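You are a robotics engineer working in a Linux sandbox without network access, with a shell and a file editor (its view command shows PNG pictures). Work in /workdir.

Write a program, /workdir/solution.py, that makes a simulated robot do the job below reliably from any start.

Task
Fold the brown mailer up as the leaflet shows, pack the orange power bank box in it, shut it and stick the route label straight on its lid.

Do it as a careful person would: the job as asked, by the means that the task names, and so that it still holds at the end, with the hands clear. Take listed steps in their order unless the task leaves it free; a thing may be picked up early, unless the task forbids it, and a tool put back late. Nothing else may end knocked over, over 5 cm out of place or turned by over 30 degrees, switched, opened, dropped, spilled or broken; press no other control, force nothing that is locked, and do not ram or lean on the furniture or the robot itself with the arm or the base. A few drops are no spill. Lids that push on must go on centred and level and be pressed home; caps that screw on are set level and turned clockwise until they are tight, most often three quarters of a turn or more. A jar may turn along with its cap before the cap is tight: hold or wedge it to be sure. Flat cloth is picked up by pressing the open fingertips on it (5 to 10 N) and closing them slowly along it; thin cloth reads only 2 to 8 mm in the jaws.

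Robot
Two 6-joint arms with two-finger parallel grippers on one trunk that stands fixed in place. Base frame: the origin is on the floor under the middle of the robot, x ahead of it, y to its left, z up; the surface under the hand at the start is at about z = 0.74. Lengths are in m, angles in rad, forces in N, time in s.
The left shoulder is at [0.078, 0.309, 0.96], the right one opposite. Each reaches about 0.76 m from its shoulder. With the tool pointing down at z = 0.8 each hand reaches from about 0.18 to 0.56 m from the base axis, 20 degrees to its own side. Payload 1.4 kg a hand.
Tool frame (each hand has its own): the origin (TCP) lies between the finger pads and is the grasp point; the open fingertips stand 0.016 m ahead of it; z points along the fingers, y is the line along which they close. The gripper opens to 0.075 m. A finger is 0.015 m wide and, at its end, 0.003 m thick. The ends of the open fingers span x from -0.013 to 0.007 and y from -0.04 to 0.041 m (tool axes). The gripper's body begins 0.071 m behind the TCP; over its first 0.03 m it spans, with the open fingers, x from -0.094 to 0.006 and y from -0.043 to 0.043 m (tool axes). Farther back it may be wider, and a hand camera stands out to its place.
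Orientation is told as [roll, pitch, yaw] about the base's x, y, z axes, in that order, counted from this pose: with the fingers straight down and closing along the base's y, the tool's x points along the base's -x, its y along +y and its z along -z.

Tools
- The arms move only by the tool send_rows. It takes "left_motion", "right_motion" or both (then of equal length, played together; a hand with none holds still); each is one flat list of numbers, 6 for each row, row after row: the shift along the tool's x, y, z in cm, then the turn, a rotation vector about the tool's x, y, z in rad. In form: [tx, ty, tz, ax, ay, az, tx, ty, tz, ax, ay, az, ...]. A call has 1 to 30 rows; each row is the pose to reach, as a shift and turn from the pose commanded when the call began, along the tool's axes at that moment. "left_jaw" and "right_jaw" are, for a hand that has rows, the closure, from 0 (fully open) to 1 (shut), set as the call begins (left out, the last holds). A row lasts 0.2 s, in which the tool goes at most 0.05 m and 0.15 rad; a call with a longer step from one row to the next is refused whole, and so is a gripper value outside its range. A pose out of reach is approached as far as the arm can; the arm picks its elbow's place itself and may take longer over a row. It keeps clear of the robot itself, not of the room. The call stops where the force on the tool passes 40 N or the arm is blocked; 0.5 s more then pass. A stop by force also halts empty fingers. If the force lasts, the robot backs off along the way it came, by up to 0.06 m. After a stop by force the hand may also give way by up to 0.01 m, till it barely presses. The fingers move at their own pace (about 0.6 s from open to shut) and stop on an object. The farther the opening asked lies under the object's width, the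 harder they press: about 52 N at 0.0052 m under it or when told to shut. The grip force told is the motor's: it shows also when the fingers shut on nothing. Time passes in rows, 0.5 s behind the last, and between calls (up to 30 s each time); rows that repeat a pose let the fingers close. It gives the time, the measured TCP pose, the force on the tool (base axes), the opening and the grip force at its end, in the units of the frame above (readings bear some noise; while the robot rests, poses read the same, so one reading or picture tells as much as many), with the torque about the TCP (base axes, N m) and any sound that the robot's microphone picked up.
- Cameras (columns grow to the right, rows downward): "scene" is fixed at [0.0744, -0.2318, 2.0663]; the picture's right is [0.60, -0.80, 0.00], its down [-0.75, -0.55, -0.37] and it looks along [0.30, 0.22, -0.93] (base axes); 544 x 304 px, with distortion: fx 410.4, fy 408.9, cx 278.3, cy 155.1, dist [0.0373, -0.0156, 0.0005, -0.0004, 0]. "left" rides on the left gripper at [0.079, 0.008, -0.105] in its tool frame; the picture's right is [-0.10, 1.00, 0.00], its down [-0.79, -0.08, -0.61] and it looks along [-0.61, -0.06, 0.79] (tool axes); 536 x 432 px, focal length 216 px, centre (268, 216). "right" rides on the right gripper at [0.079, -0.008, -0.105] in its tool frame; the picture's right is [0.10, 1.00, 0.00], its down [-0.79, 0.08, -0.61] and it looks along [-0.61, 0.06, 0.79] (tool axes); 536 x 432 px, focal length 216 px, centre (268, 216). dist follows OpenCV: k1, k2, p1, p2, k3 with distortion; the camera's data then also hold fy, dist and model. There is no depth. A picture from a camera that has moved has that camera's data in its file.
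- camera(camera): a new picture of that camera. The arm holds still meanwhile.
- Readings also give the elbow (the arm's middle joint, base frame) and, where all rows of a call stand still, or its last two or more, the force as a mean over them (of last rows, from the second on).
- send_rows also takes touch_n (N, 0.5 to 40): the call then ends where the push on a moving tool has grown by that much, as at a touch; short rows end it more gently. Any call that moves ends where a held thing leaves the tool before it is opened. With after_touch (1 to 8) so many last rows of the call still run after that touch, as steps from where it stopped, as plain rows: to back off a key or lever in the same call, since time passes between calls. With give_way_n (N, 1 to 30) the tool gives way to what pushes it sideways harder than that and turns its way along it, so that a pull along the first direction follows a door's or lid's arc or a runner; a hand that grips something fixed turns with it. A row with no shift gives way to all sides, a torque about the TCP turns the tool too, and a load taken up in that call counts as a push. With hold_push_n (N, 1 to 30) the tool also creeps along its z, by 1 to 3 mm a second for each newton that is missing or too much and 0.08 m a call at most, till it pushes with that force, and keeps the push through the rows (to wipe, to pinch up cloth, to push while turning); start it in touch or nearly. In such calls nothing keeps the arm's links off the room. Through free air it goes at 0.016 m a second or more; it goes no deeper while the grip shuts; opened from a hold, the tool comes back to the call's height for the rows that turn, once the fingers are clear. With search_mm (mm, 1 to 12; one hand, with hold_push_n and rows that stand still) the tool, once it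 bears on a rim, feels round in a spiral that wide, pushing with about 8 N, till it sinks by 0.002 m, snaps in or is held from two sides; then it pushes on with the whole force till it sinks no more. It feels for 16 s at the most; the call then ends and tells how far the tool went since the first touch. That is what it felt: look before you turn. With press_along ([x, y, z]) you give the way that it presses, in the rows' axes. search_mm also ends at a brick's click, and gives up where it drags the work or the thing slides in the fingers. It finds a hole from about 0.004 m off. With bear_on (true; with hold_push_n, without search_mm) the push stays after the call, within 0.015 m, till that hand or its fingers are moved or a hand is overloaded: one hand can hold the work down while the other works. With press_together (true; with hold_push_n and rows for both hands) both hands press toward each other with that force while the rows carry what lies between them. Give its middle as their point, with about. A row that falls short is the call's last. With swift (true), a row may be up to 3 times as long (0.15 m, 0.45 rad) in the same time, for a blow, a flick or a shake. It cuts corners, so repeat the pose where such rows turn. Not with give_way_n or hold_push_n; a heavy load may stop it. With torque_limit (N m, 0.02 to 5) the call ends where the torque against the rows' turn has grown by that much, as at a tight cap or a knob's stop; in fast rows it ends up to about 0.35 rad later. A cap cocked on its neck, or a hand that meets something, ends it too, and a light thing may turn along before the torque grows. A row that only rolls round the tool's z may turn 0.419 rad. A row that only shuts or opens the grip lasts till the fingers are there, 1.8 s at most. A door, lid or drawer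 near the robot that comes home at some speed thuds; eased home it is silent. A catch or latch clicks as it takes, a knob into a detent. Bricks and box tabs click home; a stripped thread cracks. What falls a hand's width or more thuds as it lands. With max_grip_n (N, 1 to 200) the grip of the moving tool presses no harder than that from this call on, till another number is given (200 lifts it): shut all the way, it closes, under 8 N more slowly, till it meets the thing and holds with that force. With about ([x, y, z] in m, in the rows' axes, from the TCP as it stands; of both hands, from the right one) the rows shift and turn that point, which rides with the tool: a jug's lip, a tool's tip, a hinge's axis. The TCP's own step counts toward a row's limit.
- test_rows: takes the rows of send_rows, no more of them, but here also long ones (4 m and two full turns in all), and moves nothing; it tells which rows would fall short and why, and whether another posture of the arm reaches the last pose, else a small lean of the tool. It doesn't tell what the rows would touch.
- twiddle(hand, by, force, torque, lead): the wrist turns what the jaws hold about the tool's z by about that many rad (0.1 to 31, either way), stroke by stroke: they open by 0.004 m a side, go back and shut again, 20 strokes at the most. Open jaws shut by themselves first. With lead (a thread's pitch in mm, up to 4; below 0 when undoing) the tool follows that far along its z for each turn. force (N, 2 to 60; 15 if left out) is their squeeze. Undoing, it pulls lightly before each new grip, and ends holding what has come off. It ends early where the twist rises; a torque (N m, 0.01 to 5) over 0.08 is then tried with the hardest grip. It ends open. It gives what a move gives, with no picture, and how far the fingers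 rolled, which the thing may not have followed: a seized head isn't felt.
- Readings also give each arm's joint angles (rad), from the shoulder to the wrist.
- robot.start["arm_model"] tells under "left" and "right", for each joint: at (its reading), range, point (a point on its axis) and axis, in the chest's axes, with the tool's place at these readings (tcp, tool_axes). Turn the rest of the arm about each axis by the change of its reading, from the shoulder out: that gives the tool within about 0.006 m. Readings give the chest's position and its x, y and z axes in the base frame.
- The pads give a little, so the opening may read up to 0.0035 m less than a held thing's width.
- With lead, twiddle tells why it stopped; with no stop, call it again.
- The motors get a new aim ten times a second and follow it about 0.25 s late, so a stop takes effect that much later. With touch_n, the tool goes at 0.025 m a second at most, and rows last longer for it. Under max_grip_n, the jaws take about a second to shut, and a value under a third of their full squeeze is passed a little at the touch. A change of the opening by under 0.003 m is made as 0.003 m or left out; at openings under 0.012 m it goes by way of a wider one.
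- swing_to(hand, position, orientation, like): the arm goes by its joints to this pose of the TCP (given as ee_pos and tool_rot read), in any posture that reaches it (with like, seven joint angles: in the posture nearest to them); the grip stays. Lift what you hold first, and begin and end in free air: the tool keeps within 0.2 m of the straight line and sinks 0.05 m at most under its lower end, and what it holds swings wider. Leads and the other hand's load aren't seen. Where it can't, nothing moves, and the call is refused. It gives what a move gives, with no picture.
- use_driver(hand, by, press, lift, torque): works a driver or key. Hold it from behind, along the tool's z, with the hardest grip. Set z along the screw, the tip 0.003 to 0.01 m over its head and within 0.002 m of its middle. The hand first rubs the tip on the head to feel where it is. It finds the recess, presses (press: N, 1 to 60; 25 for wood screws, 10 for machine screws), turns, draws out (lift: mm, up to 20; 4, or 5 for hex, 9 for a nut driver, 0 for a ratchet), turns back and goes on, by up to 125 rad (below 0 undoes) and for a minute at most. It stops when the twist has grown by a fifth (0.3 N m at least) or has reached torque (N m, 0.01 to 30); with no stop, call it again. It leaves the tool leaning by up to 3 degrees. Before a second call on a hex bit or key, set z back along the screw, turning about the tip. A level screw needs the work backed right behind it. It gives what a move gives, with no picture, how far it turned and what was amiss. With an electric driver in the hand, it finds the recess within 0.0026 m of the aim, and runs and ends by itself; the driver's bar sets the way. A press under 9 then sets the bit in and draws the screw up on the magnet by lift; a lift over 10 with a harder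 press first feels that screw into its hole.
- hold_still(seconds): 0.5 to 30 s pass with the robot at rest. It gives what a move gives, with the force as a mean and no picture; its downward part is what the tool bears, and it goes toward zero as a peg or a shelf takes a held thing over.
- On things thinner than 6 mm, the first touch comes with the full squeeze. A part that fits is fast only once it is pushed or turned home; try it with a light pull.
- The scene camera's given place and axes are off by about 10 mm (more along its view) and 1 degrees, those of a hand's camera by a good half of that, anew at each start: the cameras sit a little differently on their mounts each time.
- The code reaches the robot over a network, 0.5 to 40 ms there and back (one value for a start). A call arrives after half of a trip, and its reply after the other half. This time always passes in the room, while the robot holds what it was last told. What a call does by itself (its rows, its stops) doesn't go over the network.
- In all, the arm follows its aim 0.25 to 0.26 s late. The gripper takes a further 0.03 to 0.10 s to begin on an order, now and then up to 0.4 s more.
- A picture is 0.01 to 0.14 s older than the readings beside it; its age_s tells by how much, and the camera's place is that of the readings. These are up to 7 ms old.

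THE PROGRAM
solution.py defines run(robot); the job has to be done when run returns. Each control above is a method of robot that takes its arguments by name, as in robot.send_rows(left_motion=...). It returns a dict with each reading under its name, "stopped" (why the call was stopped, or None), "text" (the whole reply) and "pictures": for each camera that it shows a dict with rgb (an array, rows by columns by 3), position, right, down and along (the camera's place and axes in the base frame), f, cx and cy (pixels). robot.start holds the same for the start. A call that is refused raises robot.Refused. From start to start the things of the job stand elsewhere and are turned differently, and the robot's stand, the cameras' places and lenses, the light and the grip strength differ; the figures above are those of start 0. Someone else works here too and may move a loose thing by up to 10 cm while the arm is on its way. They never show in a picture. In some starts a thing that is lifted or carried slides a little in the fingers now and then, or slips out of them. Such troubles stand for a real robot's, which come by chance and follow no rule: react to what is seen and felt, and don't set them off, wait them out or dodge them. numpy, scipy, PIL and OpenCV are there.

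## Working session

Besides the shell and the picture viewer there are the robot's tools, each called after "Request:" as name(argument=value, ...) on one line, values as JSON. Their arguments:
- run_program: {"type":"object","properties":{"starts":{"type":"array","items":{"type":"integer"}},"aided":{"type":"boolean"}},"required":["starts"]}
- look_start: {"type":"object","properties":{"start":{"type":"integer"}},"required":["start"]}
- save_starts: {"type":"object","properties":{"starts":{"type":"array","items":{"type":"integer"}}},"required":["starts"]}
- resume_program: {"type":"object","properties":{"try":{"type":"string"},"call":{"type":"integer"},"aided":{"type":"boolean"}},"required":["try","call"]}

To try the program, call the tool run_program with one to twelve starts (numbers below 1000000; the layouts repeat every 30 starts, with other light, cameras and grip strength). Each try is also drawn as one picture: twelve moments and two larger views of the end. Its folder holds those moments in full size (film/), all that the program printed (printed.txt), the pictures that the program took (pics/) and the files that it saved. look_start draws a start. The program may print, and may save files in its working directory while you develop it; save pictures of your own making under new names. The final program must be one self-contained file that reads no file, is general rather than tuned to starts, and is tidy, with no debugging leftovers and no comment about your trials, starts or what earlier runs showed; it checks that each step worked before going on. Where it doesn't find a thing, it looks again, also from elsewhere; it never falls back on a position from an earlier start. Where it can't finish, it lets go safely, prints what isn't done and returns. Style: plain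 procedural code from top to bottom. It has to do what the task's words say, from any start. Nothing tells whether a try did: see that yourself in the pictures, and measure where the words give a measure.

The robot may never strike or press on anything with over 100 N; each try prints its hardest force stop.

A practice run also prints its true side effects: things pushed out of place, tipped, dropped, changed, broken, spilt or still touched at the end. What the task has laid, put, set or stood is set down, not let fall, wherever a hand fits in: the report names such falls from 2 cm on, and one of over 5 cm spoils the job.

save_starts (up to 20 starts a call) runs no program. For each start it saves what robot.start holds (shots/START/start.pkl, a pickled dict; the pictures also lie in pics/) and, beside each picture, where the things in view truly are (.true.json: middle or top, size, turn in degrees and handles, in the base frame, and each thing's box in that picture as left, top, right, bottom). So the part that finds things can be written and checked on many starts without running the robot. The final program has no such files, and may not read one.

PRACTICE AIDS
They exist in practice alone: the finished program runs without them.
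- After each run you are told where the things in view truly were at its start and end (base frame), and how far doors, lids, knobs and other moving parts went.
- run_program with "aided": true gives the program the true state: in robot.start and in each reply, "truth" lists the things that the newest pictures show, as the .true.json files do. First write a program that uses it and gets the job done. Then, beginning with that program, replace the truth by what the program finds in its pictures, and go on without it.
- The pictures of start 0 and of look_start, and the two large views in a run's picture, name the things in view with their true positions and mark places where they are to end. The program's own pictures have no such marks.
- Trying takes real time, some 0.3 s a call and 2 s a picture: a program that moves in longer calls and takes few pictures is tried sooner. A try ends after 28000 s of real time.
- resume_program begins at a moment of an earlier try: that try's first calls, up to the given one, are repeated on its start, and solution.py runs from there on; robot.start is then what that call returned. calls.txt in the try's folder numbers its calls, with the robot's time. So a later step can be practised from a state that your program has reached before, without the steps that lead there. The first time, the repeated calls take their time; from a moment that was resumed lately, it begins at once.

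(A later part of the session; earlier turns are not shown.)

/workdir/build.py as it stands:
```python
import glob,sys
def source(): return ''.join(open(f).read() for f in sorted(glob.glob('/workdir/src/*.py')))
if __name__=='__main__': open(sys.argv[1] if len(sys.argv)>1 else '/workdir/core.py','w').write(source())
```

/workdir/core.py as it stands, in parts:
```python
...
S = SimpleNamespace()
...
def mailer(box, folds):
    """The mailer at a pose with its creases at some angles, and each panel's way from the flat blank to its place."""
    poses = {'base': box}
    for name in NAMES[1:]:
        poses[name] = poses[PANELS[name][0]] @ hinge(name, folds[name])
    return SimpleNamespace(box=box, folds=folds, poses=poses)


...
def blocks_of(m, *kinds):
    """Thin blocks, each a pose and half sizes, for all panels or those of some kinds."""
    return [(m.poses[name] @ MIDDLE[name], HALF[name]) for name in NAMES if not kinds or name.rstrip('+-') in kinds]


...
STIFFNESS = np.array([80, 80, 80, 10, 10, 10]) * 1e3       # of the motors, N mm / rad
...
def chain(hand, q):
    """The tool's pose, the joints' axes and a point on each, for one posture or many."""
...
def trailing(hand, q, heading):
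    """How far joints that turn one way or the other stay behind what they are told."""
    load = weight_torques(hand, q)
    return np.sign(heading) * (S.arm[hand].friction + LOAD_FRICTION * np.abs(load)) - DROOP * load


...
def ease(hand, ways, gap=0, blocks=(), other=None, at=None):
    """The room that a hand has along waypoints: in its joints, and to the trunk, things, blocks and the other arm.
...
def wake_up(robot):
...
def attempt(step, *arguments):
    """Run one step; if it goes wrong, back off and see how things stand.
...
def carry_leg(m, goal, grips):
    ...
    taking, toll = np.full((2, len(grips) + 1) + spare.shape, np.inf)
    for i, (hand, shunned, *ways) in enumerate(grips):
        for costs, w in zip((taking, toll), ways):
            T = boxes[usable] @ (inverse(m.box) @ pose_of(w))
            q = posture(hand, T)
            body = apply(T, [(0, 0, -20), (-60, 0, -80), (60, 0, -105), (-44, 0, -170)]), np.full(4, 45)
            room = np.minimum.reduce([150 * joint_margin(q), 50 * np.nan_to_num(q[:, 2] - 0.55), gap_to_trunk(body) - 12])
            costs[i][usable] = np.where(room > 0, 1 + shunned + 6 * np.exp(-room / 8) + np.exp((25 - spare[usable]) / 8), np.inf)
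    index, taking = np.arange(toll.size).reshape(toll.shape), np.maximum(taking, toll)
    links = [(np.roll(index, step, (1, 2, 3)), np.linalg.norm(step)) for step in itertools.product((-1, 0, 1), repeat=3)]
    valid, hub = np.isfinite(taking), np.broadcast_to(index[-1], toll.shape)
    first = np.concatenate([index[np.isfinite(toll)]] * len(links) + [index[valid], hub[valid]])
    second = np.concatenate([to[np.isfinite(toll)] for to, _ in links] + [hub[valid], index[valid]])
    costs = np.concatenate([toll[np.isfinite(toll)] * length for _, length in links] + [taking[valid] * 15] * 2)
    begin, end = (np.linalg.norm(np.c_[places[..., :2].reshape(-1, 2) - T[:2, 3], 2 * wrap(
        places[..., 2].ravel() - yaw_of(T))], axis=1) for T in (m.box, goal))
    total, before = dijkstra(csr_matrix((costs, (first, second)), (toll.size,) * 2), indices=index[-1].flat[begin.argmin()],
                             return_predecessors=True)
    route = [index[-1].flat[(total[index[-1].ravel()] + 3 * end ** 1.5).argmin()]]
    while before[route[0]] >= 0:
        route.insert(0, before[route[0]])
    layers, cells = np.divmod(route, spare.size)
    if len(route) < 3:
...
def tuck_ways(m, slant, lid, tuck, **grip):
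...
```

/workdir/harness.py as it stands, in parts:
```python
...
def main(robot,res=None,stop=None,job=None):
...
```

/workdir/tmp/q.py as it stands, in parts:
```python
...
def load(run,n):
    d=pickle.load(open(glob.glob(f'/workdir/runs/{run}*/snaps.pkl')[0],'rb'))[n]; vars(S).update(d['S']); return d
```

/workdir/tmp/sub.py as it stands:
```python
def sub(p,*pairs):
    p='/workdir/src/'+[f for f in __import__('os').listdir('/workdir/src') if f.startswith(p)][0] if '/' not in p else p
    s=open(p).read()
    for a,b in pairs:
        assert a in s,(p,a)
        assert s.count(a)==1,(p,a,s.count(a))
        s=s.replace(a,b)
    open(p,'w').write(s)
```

```bash
cd /workdir && cat > tmp/ph.py <<'E'
"""phantom force from friction at logged postures"""
import sys,pickle; sys.path.insert(0,'/workdir')
from core import *
np.set_printoptions(precision=2,suppress=True,linewidth=200)
rows=[]
for run in sys.argv[1:]:
    sn=pickle.load(open(f'runs/{run}/snaps.pkl','rb')); vars(S).update(sn[max(sn)]['S'])
    for mv in pickle.load(open(f'runs/{run}/moves.pkl','rb')):
        h=mv['hand']; q=mv['read']; T,axes,pts=chain(h,q)
        J=np.c_[np.cross(axes,T[:3,3]-pts),axes]
        fr=np.abs(trailing(h,q,1)-trailing(h,q,-1))/2*STIFFNESS
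        A=np.linalg.inv(J)[:3]*fr
        signs=np.array(list(itertools.product((-1,1),repeat=6)))
        worst=np.linalg.norm(signs@A.T,axis=1).max()
        rows.append((worst,run,mv['n'],mv['where'].split('>',1)[-1],q,bool(mv['stop'])))
rows.sort(key=lambda r:-r[0]); seen=set()
print(np.percentile([r[0] for r in rows],[10,50,90,99]))
for r in rows:
    key=(r[1],r[3].split('>')[0])
    if key in seen or r[0]<22: continue
    seen.add(key); print('%.0f'%r[0],*r[1:])
E
python tmp/ph.py 089_start2 089_start7 089_start10 089_start22 | head -50
```

```text
[13.7  17.97 27.42 38.69]
49 089_start7 35 calibrate>travel [0.9  1.02 0.75 0.95 2.17 1.69] False
49 089_start22 476 pack_bank>take_bank>reach>travel [-0.67  1.09  0.75  1.05  1.47 -0.27] False
48 089_start22 303 with_both_hands>back_off>move [-0.08  1.35  0.77  1.51  0.38 -0.07] False
46 089_start10 316 nudge_back>reach>travel [-0.06  1.44  0.77  1.37  0.39  0.02] False
45 089_start22 300 nudge_back>reach>travel [-0.05  1.43  0.81  1.36  0.36 -0.01] True
41 089_start7 289 nudge_back>reach>travel [-0.08  1.41  0.85  1.36  0.39 -0.18] False
41 089_start2 352 nudge_back>move [-0.05  1.43  0.81  1.33  0.37 -0.09] False
40 089_start7 470 fold_wing>reach>travel [-0.3   1.2   0.86  1.38  0.56  0.06] False
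39 089_start7 713 shut_lid>drive>move [ 0.17  1.01  0.87  1.    0.97 -0.06] False
39 089_start22 26 calibrate>travel [0.28 0.88 0.86 1.34 1.35 0.34] False
39 089_start10 32 calibrate>travel [0.94 0.98 0.84 1.27 1.89 1.64] False
38 089_start22 210 raise_back>observe>take_best_view>travel [0.85 0.77 0.8  1.4  1.61 1.63] False
38 089_start2 499 pack_bank>take_bank>reach>travel [-0.63  1.05  0.83  1.22  1.58  0.74] False
37 089_start2 26 calibrate>travel [0.08 1.   0.84 1.32 0.89 0.66] False
37 089_start10 548 fold_wing>drive>move [-0.33  1.24  1.23  1.47  0.11  0.21] False
37 089_start22 89 park_bank>set_bank_down>move [-0.55  0.94  0.91  1.11  1.52 -0.15] False
36 089_start10 156 take_stock>observe>take_best_view>travel [1.06 1.07 0.83 1.43 2.25 1.44] False
36 089_start7 200 raise_back>move [0.74 0.99 0.88 1.26 1.64 0.78] False
35 089_start7 89 park_bank>set_bank_down>move [-0.64  0.94  0.94  1.18  1.59  0.99] False
35 089_start22 744 shut_lid>drive>move [-0.06  0.97  0.95  1.25  1.02 -0.24] False
34 089_start10 709 shut_lid>drive>move [-0.14  1.    0.92  1.17  0.91 -0.14] False
34 089_start22 529 fold_wing>reach>travel [-0.41  1.01  0.95  1.37  1.06  1.71] False
33 089_start10 227 raise_back>move [0.77 0.98 0.87 1.22 1.67 0.72] False
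33 089_start7 622 with_both_hands>back_off>move [ 0.    0.9   0.98  1.27  0.86 -0.39] False
33 089_start2 260 raise_back>move [0.74 0.97 0.91 1.24 1.54 0.75] False
33 089_start10 612 with_both_hands>back_off>move [-0.16  0.9   0.94  1.4   0.93 -0.3 ] False
33 089_start22 172 fold_front>seize>approach>reach>travel [0.9  1.   0.99 1.23 2.06 0.9 ] False
32 089_start7 114 pinch_front>move [ 0.57  0.98  1.    1.04  0.96 -0.12] False
32 089_start7 157 carry_by_front>observe>take_best_view>travel [ 0.24  0.97  0.94  1.41  0.86 -0.1 ] False
32 089_start7 230 fold_back>observe>take_best_view>travel [0.46 1.   0.96 1.11 0.92 1.12] False
32 089_start7 415 pack_bank>take_bank>reach>travel [-0.65  0.96  1.    1.12  1.56  0.98] False
32 089_start7 360 fold_ear>approach>reach>travel [0.27 1.16 0.99 0.76 0.83 0.96] False
32 089_start7 162 fold_front>seize>approach>reach>travel [0.95 1.   1.01 1.17 2.08 0.85] False
32 089_start2 89 park_bank>set_bank_down>move [-0.6   0.93  0.95  1.14  1.63  0.78] False
31 089_start2 805 shut_lid>drive>move [-0.15  1.    0.96  1.16  0.88 -0.15] False
31 089_start22 245 carry_by_front>seize>approach>reach>travel [0.96 0.98 1.04 1.14 2.16 0.93] False
31 089_start10 189 fold_front>seize>approach>reach>travel [0.92 1.   1.   1.21 2.09 0.86] False
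30 089_start10 89 park_bank>set_bank_down>move [-0.46  0.9   1.01  1.22  1.57 -1.59] False
29 089_start2 223 fold_front>seize>approach>reach>travel [0.96 1.01 1.   1.2  2.12 0.96] False
29 089_start22 761 back_off>move [-0.12  0.78  1.07  1.34  1.02 -0.3 ] False
29 089_start7 730 back_off>move [ 0.13  0.77  1.1   1.03  0.96 -0.12] False
29 089_start10 179 carry_by_front>gather>grasp>set_jaws [0.68 1.09 0.99 1.03 1.57 1.78] False
28 089_start2 296 carry_by_front>seize>approach>reach>travel [0.99 0.98 1.04 1.15 2.19 0.99] False
28 089_start22 142 pinch_front>observe>take_best_view>travel [0.86 0.94 1.11 1.23 1.45 1.8 ] False
28 089_start10 115 pinch_front>move [ 0.47  0.94  1.09  1.16  0.89 -0.56] False
27 089_start22 398 fold_ear>approach>reach>travel [0.29 1.1  1.1  0.77 0.97 1.64] False
26 089_start10 399 fold_ear>approach>reach>travel [0.45 1.11 1.08 0.58 0.98 1.76] False
26 089_start2 553 fold_wing>reach>travel [-0.52  1.07  1.09  1.38  0.78  1.28] False
26 089_start10 465 pack_bank>take_bank>reach>travel [-0.47  0.89  1.13  1.12  1.57 -1.6 ] False
```

```bash
cd /workdir && cat src/j_sides.py && cat tmp/dryall.sh
```

```text
# ---------------------------------------------------------------- the ears and the side walls
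# The mailer lies with its front to the robot. Each hand folds the side nearer to it while the other holds the mailer.

WORKER = {'-': 'left', '+': 'right'}
FRONT_HOLD = dict(along=50, side=1, lean=-30)


def hold_way(m, mark, lifted=False):
    """The hand that holds the mailer while a side is folded; lifted, it lets a fingertip in under that side's flap."""
    if mark == '-':
        lift = moved(m, pose(32 * Z) @ m.box)
        return front_way(lift, **FRONT_HOLD, angle=76) if lifted else front_way(m, **FRONT_HOLD, press=4)
    tilt = pose(-90 * X) @ pose([0, 0, 0], turn(Y, -9)) @ pose(90 * X)
    return side_way(moved(m, m.box @ tilt), '-', press=1) if lifted else side_way(m, '-', press=4)


def holder_balls(m, mark):
    return balls_at(OTHER[WORKER[mark]], hold_way(m, mark), 6)


def plan_hold(m, mark):
    ways = [shifted(hold_way(m, mark), 50 * Z), hold_way(m, mark), hold_way(m, mark, True)]
    return SimpleNamespace(room=ease(OTHER[WORKER[mark]], ways, 30)[0])


def hold(mark):
    holder = OTHER[WORKER[mark]]
    if S.arm[holder].busy:
        return
    if mark == '-':
        seize(holder, FRONT_HOLD)
        S.mailer = folded(S.mailer, {'front': 90})
    else:
        seize_side(holder, '-')
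    move({holder: [hold_way(S.mailer, mark)]}, 40)


def ear_ways(m, name, rise_out, rise, lean, roll_out, roll):
    """A shut fingertip sweeps an ear round, from where it stands to well past square."""
    wall, out, begin = name[:-5], SIGN[name[-1]] * X, min(m.folds[name], 30)
    root = apply(m.poses[wall], CREASE[name] - 12 * OUTWARD[wall])

    def toward(angle):
        return m.poses[wall][:3, :3] @ (cos(angle) * out + sin(angle) * Z)

    def axes(share):
        height = mix(rise_out, rise, share)
        fingers = tan(lean * share) * OUTWARD[wall] - cos(height) * out - sin(height) * Z
        return m.box[:3, :3] @ pointing(fingers, Z, mix(roll_out, roll, share))

    return [way(root + far * toward(begin) + behind * toward(begin - 90) + up * Z, axes(0))
            for far, behind, up in ((75, 18, 40), (37, 14, 0))] + [
        way(root + 33 * toward(angle) + 6 * toward(angle - 90), axes(np.clip((angle - 30) / 100, 0, 1)),
            push=toward(angle + 90) * angle / 70) for angle in [(begin + 40) / 2, *np.linspace(40, 153, 6)]]


def plan_ear(m, name):
    mark, blocks = name[-1], blocks_of(m, 'lid', 'wing', 'tuck', 'back')
    return search(lambda **k: [ease(WORKER[mark], ear_ways(m, name, **k), 0, blocks, holder_balls(m, mark)) + 5], 14,
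                  rise_out=(42, 52, 65), rise=(40, 55, 70), lean=(-10, 0, 40), roll_out=(-110, 0, 110), roll=(-110, 0, 110))


def fold_ear(name):
    mark, hand = name[-1], WORKER[name[-1]]
    hold(mark)
    k = agreed(plan_ear(S.mailer, name))
    ways = approach(hand, lambda m: ear_ways(m, name, **k), 0)
    S.unsure = [name, 'front', 'back']
    move({hand: ways[:5]}, 70)
    drive({hand: ways[5:] + ways[-1:]}, 10)
    wait(8)
    move({hand: [ways[7], ways[6], shifted(ways[5]), shifted(ways[5], 45 * SIGN[mark] * S.mailer.box[:3, 0] + 20 * Z)]}, 70)
    observe({name: (80, 30), 'back': (S.mailer.folds['back'] - 5, 7), 'lid': (S.mailer.folds['lid'], 4)}, 3, [hand])


def nudge_ways(m, rise, lean, roll):
    """A shut fingertip reaches in behind the back wall and stands it upright."""
    R = m.box[:3, :3] @ pointing(cos(rise) * X - sin(rise) * Z - tan(lean) * Y, -Y, roll)
    return [way(apply(crease_frame(m, 'back'), along * Y + 44 * ray(angle) + behind * ray(angle - 90)), R,
                push=-push * m.box[:3, 1]) for along, angle, behind, push in
            ((125, m.folds['back'], 22, 0), (68, m.folds['back'], 18, 0), (68, 92, 5, 3))]


def plan_nudge(m):
    def rooms(**k):
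        ways = nudge_ways(m, **k)
        return [ease('left', ways[:2], 0, blocks_of(m)) + 8, ease('left', ways[2:], 0, blocks_of(folded(m, {'back': 92}))) + 8]
    return search(rooms, rise=(8, 20, 50), lean=(-5, 10, 35), roll=(-110, 0, 110))


def nudge_back():
    hold('-')
    ways = reach('left', nudge_ways(S.mailer, **agreed(plan_nudge(S.mailer))), 0)
    S.unsure = ['back', 'lid']
    move({'left': ways[1:]}, 50)
    wait(2)
    move({'left': ways[1::-1]}, 60)
    observe({'back': (90, 4), 'lid': (S.mailer.folds['lid'], 4)})


def roll_ways(m, mark, rise, lean_out, lean):
    """A fingertip gets under a side flap and curls it up; then the fingers open and take the outer wall between them."""
    side = -SIGN[mark]

    def at(p, angle, share, gap=0, push=(0, 0, 0)):
        return way(p, across(angle, side, -side * mix(lean_out, lean, share)),
                   TIP + side * (gap / 2 + 1.3) * (gap > 0) * Y, push)

    under = [at(59 * ray(a) + 6.8 * ray(a + b / 2) + 33 * ray(a + b) + 4 * ray(a + b - 90), 36, share, 0, ray(a + b + 90) * a / 60)
             for a, b, share in ((15, 5, 0), (30, 15, 0.1), (45, 25, 0.3), (58, 38, 0.5))]
    astride = [at(height * ray(a) + 3 * ray(a - 90), angle, share, 40, push) for a, height, angle, share, push in (
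        (62, 52, 35, 0.6, -X), (80, 48, 48, 0.8, -X), (88, 47, 65, 1, -X - Z), (89, 42, 86, 1, -3 * Z))]
    return placed(crease_frame(m, 'outer' + mark), [at([144, 0, 35], rise, 0), at([138, 0, 4], rise, 0), at([102, 0, 2], 40, 0)]
                  + under + astride)


def fork_way(m, mark, lean, height, gap, press=0):
    """Astride a side wall, the outer finger against it."""
    side = -SIGN[mark]
    fork = way(2 * X + height * Z, across(90, side, -side * lean), TIP + side * gap / 2 * Y, -press * Z)
    return placed(crease_frame(m, 'outer' + mark), [fork])[0]


def plan_roll(m, mark):
    def rooms(**k):
        ways, around = roll_ways(m, mark, **k), (blocks_of(m, 'lid', 'wing', 'tuck'), holder_balls(m, mark))
        return [ease(WORKER[mark], ways[:7], 0, *around) + 4,
                ease(WORKER[mark], ways[7:] + [fork_way(m, mark, k['lean'], 28, 28)], 30, *around) + 5,
                ease(WORKER[mark], [fork_way(m, mark, k['lean'], 14, 10, 12)], 10) + 8]
    return search(rooms, 5, rise=(40, 40, 65), lean_out=(-20, 0, 35), lean=(28, 35, 40))


def note_locked(mark):
    """A tab that has clicked into its slot keeps its side, and by the ears the front and back walls, square."""
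    S.fixed |= {'front': 90, 'back': 90, 'front ear' + mark: 89.5, 'back ear' + mark: 89.5,
                'outer' + mark: 89.5, 'top' + mark: 81.5, 'inner' + mark: 98}


def seat_tab(hand, mark, lean):
    """Squeeze the doubled wall lightly and slide down it, which drags the tab into its slot."""
    clicks = S.clicks
    move({hand: [fork_way(S.mailer, mark, lean, 20, 11)]}, 30)
    set_jaws(hand, 0, 5)
    wait(1)
    for height, press in ((14, 10), (13, 16)):
        if S.clicks == clicks:
            move({hand: [fork_way(S.mailer, mark, lean, height, 10, press)]}, 20)
            wait(1)
    move({hand: [fork_way(S.mailer, mark, lean, 14, 10, 3)]}, 20)
    set_jaws(hand, 15, 200)


def roll_side(mark):
    """Stand the outer wall up and roll the inner wall in over the ears, till its tab clicks into the slot."""
    hand, holder = WORKER[mark], OTHER[WORKER[mark]]
    hold(mark)
    k = agreed(plan_roll(S.mailer, mark))
    ways, lean = reach(hand, roll_ways(S.mailer, mark, **k), 0), k['lean']
    move({hand: ways[1:2]}, 60)
    settle(hand)
    move({holder: [hold_way(S.mailer, mark, True)]}, 50)
    move({hand: ways[2:3]}, 60)
    move({holder: [shifted(hold_way(S.mailer, mark), 4 * Z), hold_way(S.mailer, mark)]}, 50)
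    observe({'outer' + mark: (S.mailer.folds['outer' + mark] + 4, 4), 'inner' + mark: (S.mailer.folds['inner' + mark], 4)}, 4)
    ways, clicks = roll_ways(S.mailer, mark, **k), S.clicks
    S.unsure = [kind + mark for kind in ('outer', 'top', 'inner')]
    move({hand: ways[3:7]}, 60)
    move({hand: ways[7:8]}, 60, {hand: 40}, max_grip_n=200)
    move({hand: ways[8:]}, 50)
    move({hand: [fork_way(S.mailer, mark, lean, 28, 30, 3)]}, 30, {hand: 32})
    drive({hand: [fork_way(S.mailer, mark, lean, 18, 30, 2)] * 2}, 10)
    wait(6)
    move({hand: [fork_way(S.mailer, mark, lean, 19, 13)] * 3}, 30, {hand: 14}, insist=True, max_grip_n=22)
    wait(0.5)
    for _ in range(3):
        if S.clicks == clicks:
            seat_tab(hand, mark, lean)
    let_go(hand, 26, 65)
    if S.clicks > clicks:
        note_locked(mark)
    observe({'outer' + mark: (90, 20), 'top' + mark: (81, 20), 'inner' + mark: (98, 20)}, 3, [hand])


def top_ways(m, mark, rise, lean, side):
    R = pointing(tan(lean) * Y - SIGN[mark] * cos(rise) * X - sin(rise) * Z, side * X)
    return placed(m.box, [way([SIGN[mark] * 84.5, -8, height], R, push=-press * Z) for height, press in ((90, 0), (61, 0), (62, 12))])


def press_side(mark):
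    """Press on top of a side wall whose tab sits in the slot but has not clicked."""
    hand, clicks = WORKER[mark], S.clicks
    k = agreed(search(lambda **k: [ease(hand, top_ways(S.mailer, mark, **k), 30, blocks_of(S.mailer), balls_now(OTHER[hand]))],
                      rise=(70, 90, 100), lean=(-5, 0, 15), side=[1, -1]))
    ways = approach(hand, lambda m: top_ways(m, mark, **k), 30)
    move({hand: ways}, 40)
    wait(1)
    move({hand: ways[1::-1]})
    if S.clicks > clicks:
        note_locked(mark)


def station_for_side(mark):
    m = folded(S.mailer, {'front': 90})
    eared = {'front ear' + mark: 90, 'back ear' + mark: 90}
    planners = [lambda m: plan_hold(m, mark), lambda m: plan_roll(folded(m, eared), mark)]
    planners += [functools.partial(plan_ear, name=name) for name in eared if m.folds[name] < 65]
    if mark == '-':
        planners.append(lambda m: plan_nudge(folded(m, {**eared, 'back': 80})))
    return station(m, np.array([410, 20, -85] if mark == '-' else [410, 120, -92]), planners)


def carry_by_side(goal):
    hold('+')
    here = np.array([*S.mailer.box[:2, 3], yaw_of(S.mailer.box)])
    there = np.array([*goal[:2, 3], here[2] + wrap(yaw_of(goal) - here[2])])
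    carry('left', hold_way(S.mailer, '+'), on_table(*np.linspace(here, there, 5).T), 4)
    observe(shift=6)


def work_on_side(mark):
    folds = S.mailer.folds
    if not S.arm[OTHER[WORKER[mark]]].busy:
        goal = station_for_side(mark)
        if goal is not S.mailer.box:
            return attempt(carry_by_front if mark == '-' else carry_by_side, goal)
    if folds['outer' + mark] > 80 and folds['top' + mark] + folds['inner' + mark] > 165 and S.last_step != press_side:
        return attempt(press_side, mark)
    for name in ('front ear' + mark, 'back ear' + mark):
        if folds[name] < 65:
            return attempt(fold_ear, name)
    if mark == '-' and folds['back'] < 88 and S.last_step != nudge_back:
        return attempt(nudge_back)
    attempt(roll_side, mark)


cd /workdir; python build.py
L=${@:-$(seq 0 29)}
printf '%s\n' $L | xargs -P2 -I{} sh -c 'timeout 300 python dry.py {} 2>&1 | grep -v Done | tail -5 > tmp/dry/{}.txt'
for n in $L; do cat tmp/dry/$n.txt; done | cut -c1-170
```

```bash
cd /workdir && PYTHONPATH=tmp python - <<'E'
from sub import sub
sub('l_',
("""                ease(hand, ways[:2], 60, blocks_of(m, 'wing', 'lid')),
""","""                ease(hand, ways[:2], 70, blocks_of(m, 'wing', 'lid')), 60 - 1.3 * np.abs(slant[:, 0]),
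"""),
("tuck_ways(m, **holding), 60)","tuck_ways(m, **holding), 70)"),
("""    if not S.packed or S.failed_step or S.last_step == shut_lid:
""","""    if S.mailer.folds['lid'] > 33 and S.packed and S.failed_step != open_lid:
        return attempt(open_lid)
    if not S.packed or S.failed_step or S.last_step == open_lid:
"""),
("    attempt(open_lid if S.mailer.folds['lid'] > 33 else shut_lid)","    attempt(shut_lid)"),
)
E
python build.py; sed -n 1,200p dry.py | head -80; (/usr/bin/time -v python dry.py 2 2>&1 | grep -i 'maximum res\|elapsed\|Done\|wrong\|room') 
```

```text
"""dev only: the whole job against a robot that does as told"""
import sys,os,pickle,json,traceback
os.environ['OMP_NUM_THREADS']='1'
import harness,core
from harness import *
ROOMS=pickle.load(open('/workdir/tmp/rooms.pkl','rb'))
class Mock:
    class Refused(Exception): pass
    def __init__(s,n):
        st=pickle.load(open(f'/workdir/shots/{n}/start.pkl','rb')); st['text']=''
        s.start=st; s.r=dict(st); s.t=0; s.seen={0}; s.gap={h:75 for h in HANDS}; s.last=False
        s.T={h:pose(np.array(st[h+'_ee_pos'])*1e3,Rotation.from_euler('xyz',st[h+'_tool_rot']).as_matrix()@DOWN) for h in HANDS}
    def warn(s,t):
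        l=where()
        if l not in s.seen: s.seen.add(l); print('  !',D.n+1,l,t)
    def set(s,h,T):
        s.T[h]=T; q=motor_angles(h,T); o=OTHER[h]
        if joint_margin(q)<-.006: s.warn(f'range {h} {np.round(q,2).tolist()}'); return
        b=arm_balls(h,q,s.gap[h]); g=gap_to_trunk(b); d=gap_to_balls(b,arm_balls(o,motor_angles(o,s.T[o]),s.gap[o])); e=gap_to_blocks(b,obstacles())
        if g<0 or d<9 or e<-3: s.warn(f'{h} trunk {g:.0f} hands {d:.0f} things {e:.0f}')
        if s.last: T=told_pose(h,S.arm[h].aim); q=S.arm[h].aim
        s.r[h+'_ee_pos']=list(T[:3,3]/1e3); s.r[h+'_tool_rot']=list(Rotation.from_matrix(T[:3,:3]@DOWN).as_euler('xyz')); s.r[h+'_joint angles']=list(np.insert(q,2,0))
        s.r[h+'_finger_gap']=s.gap[h]/1e3
    def swing_to(s,hand,position,orientation,like=None): s.set(hand,pose(np.array(position)*1e3,Rotation.from_euler('xyz',orientation).as_matrix()@DOWN)); return s.out(2)
    def out(s,t): s.t+=t; s.r['t']=s.t; return dict(s.r)
    def send_rows(s,**k):
        T0=dict(s.T); R={h:np.reshape(k[h+'_motion'],(-1,6)) for h in HANDS if h+'_motion' in k}; n=len(next(iter(R.values()))); w=where()
        assert all(np.isfinite(r).all() for r in R.values()),w
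        for h in R:
            if h+'_jaw' in k: s.gap[h]=max((1-k[h+'_jaw'])*75,0 if 'grasp' not in w else 49 if 'bank' in w else 9 if 'seize_side' in w else 2)
        s.r['text']='heard: click' if 'roll_side' in w else ''
        for i in range(n):
            s.last=i==n-1
            for h in R: s.set(h,T0[h]@pose(R[h][i,:3]*10,from_rotvec(R[h][i,3:])))
        return s.out(n*.2+.5)
    def hold_still(s,seconds): return s.out(seconds)
def dry(n):
    r=ROOMS[n]; os.makedirs(f'/workdir/tmp/dry/{n}',exist_ok=True); os.chdir(f'/workdir/tmp/dry/{n}'); open('log.txt','w')
    def calibrate():
        for h in HANDS: park(h)
        S.table=r['table']; S.edges=GRID[S.table].min(0)[:2],GRID[S.table].max(0)[:2]
        S.things=dict(leaflet=(r['leaflet']@LEAFLET_AT,LEAFLET),feeder=(r['label']@FEEDER_AT,FEEDER),bank=(r['bank'],BANK)); S.mailer=mailer(r['box'],FLAT)
    def observe(folds=None,shift=2.5,eyes=()):
        folds=dict(folds or {}); folds.update({'lid':(90,14)} if folds.get('lid',(0,))[0]==72 else {}); m=S.mailer=folded(S.mailer,{k:a for k,(a,_) in folds.items()}|S.fixed); doubts={k:d for k,(_,d) in folds.items() if k not in S.fixed}
        if eyes and max(doubts.values(),default=0)>4: take_best_view(eyes,m,doubts)
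    core.calibrate=calibrate; core.observe=observe; core.look=lambda c:None; core.find_bank=lambda v,T=None:r['bank'] if T is None else T; core.find_label=lambda v,T,s:T
    m=Mock(n); main(m)
    print(n,' '.join(''.join(w[:2] for w in l.split()[2].split('_'))+(l.split()[3] if '(' in l.split()[3] else '') for l in open('log.txt') if l.startswith('==') and 'carry' in l or 'shove' in l and l.startswith('==')),'low:',[l.split()[1] for l in open('log.txt') if l.startswith('    plan') and int(l.split()[1])<8],'t=%.0f calls=%d cpu=%.0f'%(m.t,D.n,time.process_time()))
if __name__=='__main__': dry(int(sys.argv[1]))
```

```bash
cd /workdir && sed -i "s/cpu=%.0f'%(m.t,D.n,time.process_time()))/cpu=%.0f mb=%.0f'%(m.t,D.n,time.process_time(),__import__('resource').getrusage(0).ru_maxrss\/1e3))/" dry.py && time bash tmp/dryall.sh
```

```text
Still running in the background as job /tmp/bash_jobs.1000/faf38d261989 (pid 14151).
```

```bash
cd /workdir && J=/tmp/bash_jobs.1000/faf38d261989; ls $J; cat $J/rc 2>/dev/null; cat $J/stdout; cat $J/stderr; ps aux | grep -c 'dry.py'
```

```text
pid
rc
stderr
stdout
waiter
0
315 The label lies 0 mm and 0 degrees off its place.
0 cabyfr(410,60,0) cabyfr(410,20,-85) cabysi(410,200,-92) cabysi(425,130,-82) low: [] t=696 calls=320 cpu=81 mb=451
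335 The label lies 0 mm and 0 degrees off its place.
1 cabyfr(410,60,0) cabyfr(410,60,0) cabyfr(410,20,-85) cabysi(410,200,-92) cabysi(425,130,-82) low: [] t=711 calls=340 cpu=57 mb=451
336 The label lies 0 mm and 0 degrees off its place.
2 cabyfr(410,60,0) cabyfr(410,60,0) cabyfr(410,20,-85) cabysi(410,200,-92) cabysi(425,130,-82) low: [] t=722 calls=341 cpu=74 mb=452
311 The label lies 0 mm and 0 degrees off its place.
3 cabyfr(410,60,0) cabyfr(410,60,-85) cabysi(410,200,-92) cabysi(425,130,-82) low: [] t=673 calls=316 cpu=49 mb=451
313 The label lies 0 mm and 0 degrees off its place.
4 cabyfr(410,60,0) cabyfr(410,20,-85) cabysi(410,200,-92) cabysi(425,130,-82) low: [] t=682 calls=318 cpu=73 mb=452
  ! 44 fold_walls:2546>carry_by_front>gather>land>move right trunk -1 hands 421 things 178
320 The label lies 0 mm and 0 degrees off its place.
5 shbl cabyfr(390,60,0) cabyfr(410,20,-85) cabysi(410,200,-92) cabysi(485,90,-82) low: [] t=724 calls=325 cpu=73 mb=453
316 The label lies 0 mm and 0 degrees off its place.
6 cabyfr(410,60,0) cabyfr(410,20,-85) cabysi(410,200,-92) cabysi(425,130,-82) low: [] t=695 calls=321 cpu=56 mb=451
312 The label lies 0 mm and 0 degrees off its place.
7 cabyfr(410,60,0) cabyfr(410,40,-85) cabysi(410,200,-92) cabysi(425,130,-82) low: [] t=687 calls=317 cpu=54 mb=452
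  ! 222 fold_sides:2551>roll_side>let_go>move right trunk 56 hands 9 things 237
322 The label lies 0 mm and 0 degrees off its place.
8 cabyfr(390,220,10) cabyfr(410,60,0) cabyfr(410,140,-85) cabysi(410,200,-102) cabysi(425,130,-82) low: ['3'] t=716 calls=327 cpu=70 mb=452
  ! 220 fold_sides:2551>roll_side>drive>move right trunk 83 hands 8 things 262
  ! 225 fold_sides:2551>roll_side>let_go>move right trunk 68 hands 6 things 274
326 The label lies 0 mm and 0 degrees off its place.
9 cabyfr(410,60,0) cabyfr(390,100,-75) cabyfr(390,100,-75) cabysi(410,200,-112) cabysi(425,130,-82) low: [] t=709 calls=331 cpu=60 mb=451
315 The label lies 0 mm and 0 degrees off its place.
10 cabyfr(410,60,0) cabyfr(410,20,-85) cabysi(410,200,-92) cabysi(425,130,-82) low: [] t=703 calls=320 cpu=52 mb=451
  ! 220 fold_sides:2551>roll_side>drive>move right trunk 83 hands 8 things 248
  ! 225 fold_sides:2551>roll_side>let_go>move right trunk 68 hands 6 things 268
326 The label lies 0 mm and 0 degrees off its place.
11 cabyfr(410,60,0) cabyfr(390,100,-75) cabyfr(390,100,-75) cabysi(410,200,-112) cabysi(425,130,-82) low: [] t=706 calls=331 cpu=75 mb=452
  ! 214 fold_sides:2551>roll_side>let_go>move right trunk 55 hands 7 things 364
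315 The label lies 0 mm and 0 degrees off its place.
12 cabyfr(410,60,0) cabyfr(410,20,-85) cabysi(430,180,-102) cabysi(425,130,-82) low: [] t=697 calls=320 cpu=66 mb=452
316 The label lies 0 mm and 0 degrees off its place.
13 cabyfr(410,60,0) cabyfr(410,20,-85) cabysi(410,200,-92) cabysi(425,130,-82) low: [] t=693 calls=321 cpu=76 mb=452
  ! 210 fold_sides:2551>roll_side>drive>move right trunk 83 hands 8 things 252
  ! 215 fold_sides:2551>roll_side>let_go>move right trunk 68 hands 6 things 268
314 The label lies 0 mm and 0 degrees off its place.
14 cabyfr(390,60,0) cabyfr(390,100,-75) cabysi(410,200,-112) cabysi(425,130,-82) low: [] t=703 calls=319 cpu=51 mb=451
339 The label lies 0 mm and 0 degrees off its place.
15 shbl cabyfr(430,60,0) cabyfr(430,60,0) cabyfr(430,20,-85) cabysi(450,200,-92) cabysi(445,110,-82) low: [] t=728 calls=344 cpu=55 mb=453
313 The label lies 0 mm and 0 degrees off its place.
16 cabyfr(410,60,0) cabyfr(410,20,-85) cabysi(410,200,-92) cabysi(425,130,-82) low: [] t=681 calls=318 cpu=68 mb=456
314 The label lies 0 mm and 0 degrees off its place.
17 cabyfr(430,60,0) cabyfr(430,20,-85) cabysi(450,200,-92) cabysi(445,110,-82) low: [] t=703 calls=319 cpu=46 mb=451
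314 The label lies 0 mm and 0 degrees off its place.
18 cabyfr(410,60,0) cabyfr(410,20,-85) cabysi(410,200,-92) cabysi(425,130,-82) low: [] t=681 calls=319 cpu=75 mb=451
  ! 210 fold_sides:2551>roll_side>let_go>move right trunk 40 hands 8 things 210
310 The label lies 0 mm and 0 degrees off its place.
19 cabyfr(410,60,0) cabyfr(390,100,-85) cabysi(410,160,-102) cabysi(425,130,-82) low: [] t=665 calls=315 cpu=86 mb=452
329 The label lies 0 mm and 0 degrees off its place.
20 cabyfr(390,60,0) cabyfr(390,60,0) cabyfr(390,100,-65) cabysi(410,200,-92) cabysi(365,170,-72) low: [] t=681 calls=334 cpu=84 mb=452
336 The label lies 0 mm and 0 degrees off its place.
21 cabyfr(370,140,10) cabyfr(370,140,10) cabyfr(410,40,-85) cabysi(410,200,-92) cabysi(425,130,-82) low: ['1', '3'] t=705 calls=341 cpu=94 mb=452
315 The label lies 0 mm and 0 degrees off its place.
22 cabyfr(410,60,0) cabyfr(410,20,-85) cabysi(410,200,-92) cabysi(425,130,-82) low: [] t=688 calls=320 cpu=81 mb=451
  ! 213 fold_sides:2551>roll_side>let_go>move right trunk 52 hands 6 things 256
314 The label lies 0 mm and 0 degrees off its place.
23 cabyfr(410,140,0) cabyfr(410,140,-85) cabysi(410,200,-102) cabysi(425,130,-82) low: [] t=683 calls=319 cpu=86 mb=452
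315 The label lies 0 mm and 0 degrees off its place.
24 cabyfr(410,60,0) cabyfr(410,20,-85) cabysi(410,200,-92) cabysi(425,130,-82) low: [] t=688 calls=320 cpu=60 mb=451
334 The label lies 0 mm and 0 degrees off its place.
25 cabyfr(410,60,0) cabyfr(410,60,0) cabyfr(410,20,-85) cabysi(410,200,-92) cabysi(425,130,-82) low: [] t=712 calls=339 cpu=61 mb=451
323 The label lies 0 mm and 0 degrees off its place.
26 cabyfr(424,-50,28) cabyfr(390,60,0) cabyfr(410,20,-85) cabysi(410,200,-92) cabysi(425,130,-82) low: [] t=699 calls=328 cpu=88 mb=452
312 The label lies 0 mm and 0 degrees off its place.
27 cabyfr(410,60,0) cabyfr(410,20,-85) cabysi(410,200,-92) cabysi(425,130,-82) low: [] t=681 calls=317 cpu=55 mb=455
313 The label lies 0 mm and 0 degrees off its place.
28 cabyfr(410,60,0) cabyfr(410,100,-75) cabysi(410,140,-102) cabysi(425,130,-72) low: [] t=670 calls=318 cpu=51 mb=451
313 The label lies 0 mm and 0 degrees off its place.
29 cabyfr(410,60,0) cabyfr(410,20,-85) cabysi(410,200,-92) cabysi(425,130,-82) low: [] t=685 calls=318 cpu=71 mb=452

real	17m53.485s
user	31m51.391s
sys	2m3.569s
1
```

```bash
cd /workdir && PYTHONPATH=tmp python - <<'E'
from sub import sub
sub('h_',
("""    index, taking = np.arange(toll.size).reshape(toll.shape), np.maximum(taking, toll)
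    links = [(np.roll(index, step, (1, 2, 3)), np.linalg.norm(step)) for step in itertools.product((-1, 0, 1), repeat=3)]
    valid, hub = np.isfinite(taking), np.broadcast_to(index[-1], toll.shape)
    first = np.concatenate([index[np.isfinite(toll)]] * len(links) + [index[valid], hub[valid]])
    second = np.concatenate([to[np.isfinite(toll)] for to, _ in links] + [hub[valid], index[valid]])
    costs = np.concatenate([toll[np.isfinite(toll)] * length for _, length in links] + [taking[valid] * 15] * 2)
""","""    index, taking = np.arange(toll.size, dtype=np.int32).reshape(toll.shape), np.maximum(taking, toll)
    steps, held = list(itertools.product((-1, 0, 1), repeat=3)), np.isfinite(toll)
    valid, hub = np.isfinite(taking), np.broadcast_to(index[-1], toll.shape)
    first = np.concatenate([index[held]] * len(steps) + [index[valid], hub[valid]])
    second = np.concatenate([np.roll(index, step, (1, 2, 3))[held] for step in steps] + [hub[valid], index[valid]])
    costs = np.concatenate([toll[held] * np.linalg.norm(step) for step in steps] + [taking[valid] * 15] * 2)
"""))
E
bash tmp/dryall.sh 2 3; cat > solution.py <<'E'
import sys; sys.path.insert(0,'/workdir')
import harness
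def run(robot):
    harness.main(robot)
E
```

```text
336 The label lies 0 mm and 0 degrees off its place.
2 cabyfr(410,60,0) cabyfr(410,60,0) cabyfr(410,20,-85) cabysi(410,200,-92) cabysi(425,130,-82) low: [] t=722 calls=341 cpu=73 mb=451
311 The label lies 0 mm and 0 degrees off its place.
3 cabyfr(410,60,0) cabyfr(410,60,-85) cabysi(410,200,-92) cabysi(425,130,-82) low: [] t=673 calls=316 cpu=47 mb=451
```

```bash
cd /workdir && python - <<'E'
import resource,os
os.environ['OMP_NUM_THREADS']='1'
r=lambda t:print(t,resource.getrusage(0).ru_maxrss//1000)
r('start')
import core; r('core')
import pickle
st=pickle.load(open('shots/2/start.pkl','rb')); st['text']=''
from types import SimpleNamespace
core.wake_up(SimpleNamespace(start=st,Refused=Exception)); r('wake')
E
cat src/f_calibrate.py | head -160
```

```text
start 10
core 100
wake 107
# ---------------------------------------------------------------- calibrating the arms on the flat blank

FINGERTIPS = np.array([[5.5, -39.4, 16], [5.5, 39.4, 16]])     # the corners that the hand's camera sees
ZERO_SPREAD = np.array([8, 12, 12, 60, 30, 50]) * 1e-3
RIGID = np.full(6 + len(FLAT), 1e-5)


def wake_up(robot):
    S.robot, S.arm, S.things, S.fixed, S.clicks, S.failures = robot, {}, {}, {}, 0, 0
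    S.scene = lens_pose(robot.start['pictures']['scene'])
    S.mailer = mailer(pose([0, 0, -1e4]), FLAT)
    for hand in HANDS:
        S.arm[hand] = SimpleNamespace(foot=FOOT[hand], zero=np.zeros(6), sag=SAG, friction=FRICTION, load=NO_LOAD,
                                      busy=False, lost=False)
    take_readings(robot.start)
    for hand in HANDS:
        arm, picture = S.arm[hand], robot.start['pictures'][hand]
        arm.mount = arm.given_mount = inverse(told_pose(hand, arm.read)) @ lens_pose(picture)
        arm.lens = view_of(picture, hand, arm.mount)
        restart_from_readings(hand)
        arm.lost = True


def view_from(hand, T):
    """The geometry of the view that a hand's camera has at a tool pose."""
    return SimpleNamespace(**{**vars(S.arm[hand].lens), 'T': T @ S.arm[hand].mount})


def viewing_postures(hand, count):
    """Postures, as unlike as may be, from which the hand's camera sees much of the blank."""
    random = np.random.default_rng(1)
    n = 3000
    tilt, bearing, roll = 45 * np.sqrt(random.random(n)), random.uniform(0, 360, n), random.uniform(0, 360, n)
    R = turn(Z, bearing) @ turn(Y, tilt) @ turn(Z, roll) @ DOWN
    middle = apply(S.mailer.box, [0, 50, 0])
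    T = pose(middle + random.uniform([-220, -250, 95], [120, 250, 190], (n, 3)), R)
    q = posture(hand, T)
    camera = T @ S.arm[hand].mount
    usable = (joint_margin(q) > 0.15) & (q[:, 2] > 0.75)
    usable &= (unit(middle - camera[:, :3, 3]) * (camera[:, :3, :3] @ unit([0, -0.3, 1]))).sum(1) > cos(27)
    q = q[usable]
    q = q[clearance(hand, q, OPEN, obstacles()) > 35]
    if len(q) < count:
        raise Failed(f'the {hand} hand cannot look at the blank')
    scaled, chosen = q * [1.5, 0.7, 0.7, 1, 1.5, 1], [q[:, 5].argmin()]
    while len(chosen) < count:
        chosen.append(np.linalg.norm(scaled[:, None] - scaled[chosen], axis=2).min(1).argmax())
    return sorted(q[chosen], key=lambda p: p[5])


def find_fingertips(hand, views):
    """The pixels of the open fingertips: the ends of what never shows card in the hand's pictures."""
    warmth = np.max([blurred(view.rgb[..., 0] - view.rgb[..., 2], 0.7) for view in views], 0)
    tips = []
    for guess in project(view_from(hand, np.eye(4)), FINGERTIPS)[0]:
        grid = guess + np.stack(np.meshgrid(np.arange(-40, 40, 0.25), np.arange(-35, 45, 0.25)), -1)
        patch = sample(warmth, grid)
        _, parts = cv2.connectedComponents((patch < 0.55 * np.percentile(patch, 70) + 5).astype(np.uint8))
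        finger = parts == np.bincount(parts[-1], weights=parts[-1] > 0).argmax()
        rows, columns = np.nonzero(finger)
        end = rows < rows.min() + 8
        if rows.min() == 0 or not 8 < end.sum() / 4 < 80:
            return None
        tips.append([grid[0, 0, 0] + columns[end].mean() / 4, grid[rows.min(), 0, 1]])
    return np.array(tips)


def solve_calibration(sightings, tips, blank):
    """Find the arms' errors, the cameras' mounts and the blank's pose that explain all the sightings; give the misfit.

    With the tool down in front of its shoulder, an arm reads its position nearly right, whatever its errors.
    """
    trusted = {hand: pose(np.array([[300, 300, 800], [450, 300, 800], [350, 300, 950]]) * [1, -SIDE[hand], 1], DOWN)
               for hand in HANDS}

    def unpack(x):
        for hand, part in zip(HANDS, x[3:].reshape(2, -1)):
            arm = S.arm[hand]
            arm.zero, arm.sag = part[:6] * ZERO_SPREAD, SAG * (1 + 0.2 * part[6:12])
            arm.mount = nudged(arm.given_mount, part[12:18] * spreads(7, 1))
            arm.foot = nudged(FOOT[hand], part[18:] * spreads([20, 10, 10], [0.2, 0.4, 0]) - [0, 0, 0, 0, 0.015, 0])
        return on_table(*(blank[:2, 3] + 25 * x[:2]), yaw_of(blank) + 1.5 * x[2])

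    def misses(x):
        box, parts = unpack(x), [x]
        for hand in HANDS:
            q = motor_angles(hand, trusted[hand])
            parts.append((forward(hand, q + misreading(hand, q)) - trusted[hand])[:, :3, 3].ravel() / 3)
            own = [s for s in sightings if s.view.camera == hand]
            if own:
                read = np.array([s.read for s in own])
                tools = forward(hand, read + misreading(hand, read) - BACKLASH * np.array([s.heading for s in own]))
                cameras = blank @ inverse(box) @ tools @ S.arm[hand].mount
                parts += [s.whiten @ difference(camera, s.view.T) for s, camera in zip(own, cameras)]
            if tips.get(hand) is not None:
                parts.append((project(view_from(hand, np.eye(4)), FINGERTIPS)[0] - tips[hand]).ravel() * 1.5)
        return np.concatenate(parts)

    result = least_squares(misses, np.zeros(51), loss='soft_l1', f_scale=2, max_nfev=20)
    S.mailer = mailer(unpack(result.x), FLAT)
    for hand in HANDS:
        S.arm[hand].q = S.arm[hand].aim + misreading(hand, S.arm[hand].aim)
    return np.sqrt(np.mean(np.minimum(result.fun ** 2, 16)))


def locate_camera(view, found, blank, spread, reaches):
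    """Correct a view's pose so that the blank, which it shows at `found`, lies at `blank`."""
    view.T = view.guess = blank @ inverse(found) @ view.T
    return fit_mailer([view], mailer(blank, FLAT), RIGID, [spread], reaches)


def sight_blank(hand, blank):
    """Where the hand's camera is, told by the blank's outline; None if that is not plain to see."""
    wait(0.5)
    arm, view = S.arm[hand], look(hand)
    found, _ = search_mailer(view, S.mailer, [(64, 8, 8, 4)])
    fit = locate_camera(view, found, blank, spreads(25, 7), (20, 14, 10, 6, 4, 3, 3))
    excess = np.sign(arm.lead) * (arm.aim + arm.lead - arm.read - trailing(hand, arm.aim, arm.lead))
    if fit.count < 70 or fit.share < 0.85 or np.abs(excess).max() > 0.04:
        return None
    covariance = fit.covariance[-6:, -6:] + np.diag(spreads(0.7, 0.15) ** 2)
    return SimpleNamespace(view=view, read=arm.read, heading=np.sign(arm.lead), excess=excess,
                           whiten=np.linalg.inv(np.linalg.cholesky(covariance)))


def calibrate():
    """Show the blank to each hand's camera from many sides, then place the scene camera by it too."""
    survey()
    blank, sightings, tips = S.mailer.box, [], {}
    for hand in HANDS:
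        for q in viewing_postures(hand, 10):
            travel(hand, q, OPEN)
            sighting = sight_blank(hand, blank)
            if sighting:
                sightings.append(sighting)
                if len(sightings) % 3 == 1:
                    solve_calibration(sightings, tips, blank)
        own = [s for s in sightings if s.view.camera == hand]
        if len(own) < 5:
            raise Failed(f'the {hand} camera did not see the blank well')
        tips[hand] = find_fingertips(hand, [s.view for s in own])
        S.arm[hand].friction = S.arm[hand].friction + 0.75 * np.median([s.excess for s in own], 0)
        park(hand)
    view = look('scene')
    found = find_blank(view)
    if found is None or np.abs(difference(found, blank) / spreads(7, 2)).max() > 1:
        raise Failed('the blank was moved')
    if solve_calibration(sightings, tips, blank) > 1.6:
        raise Failed('the sightings of the blank do not agree')
    locate_camera(view, found, S.mailer.box, spreads(10, 1), (6, 4, 3, 3, 3))
    S.scene = view.T
    survey()
```

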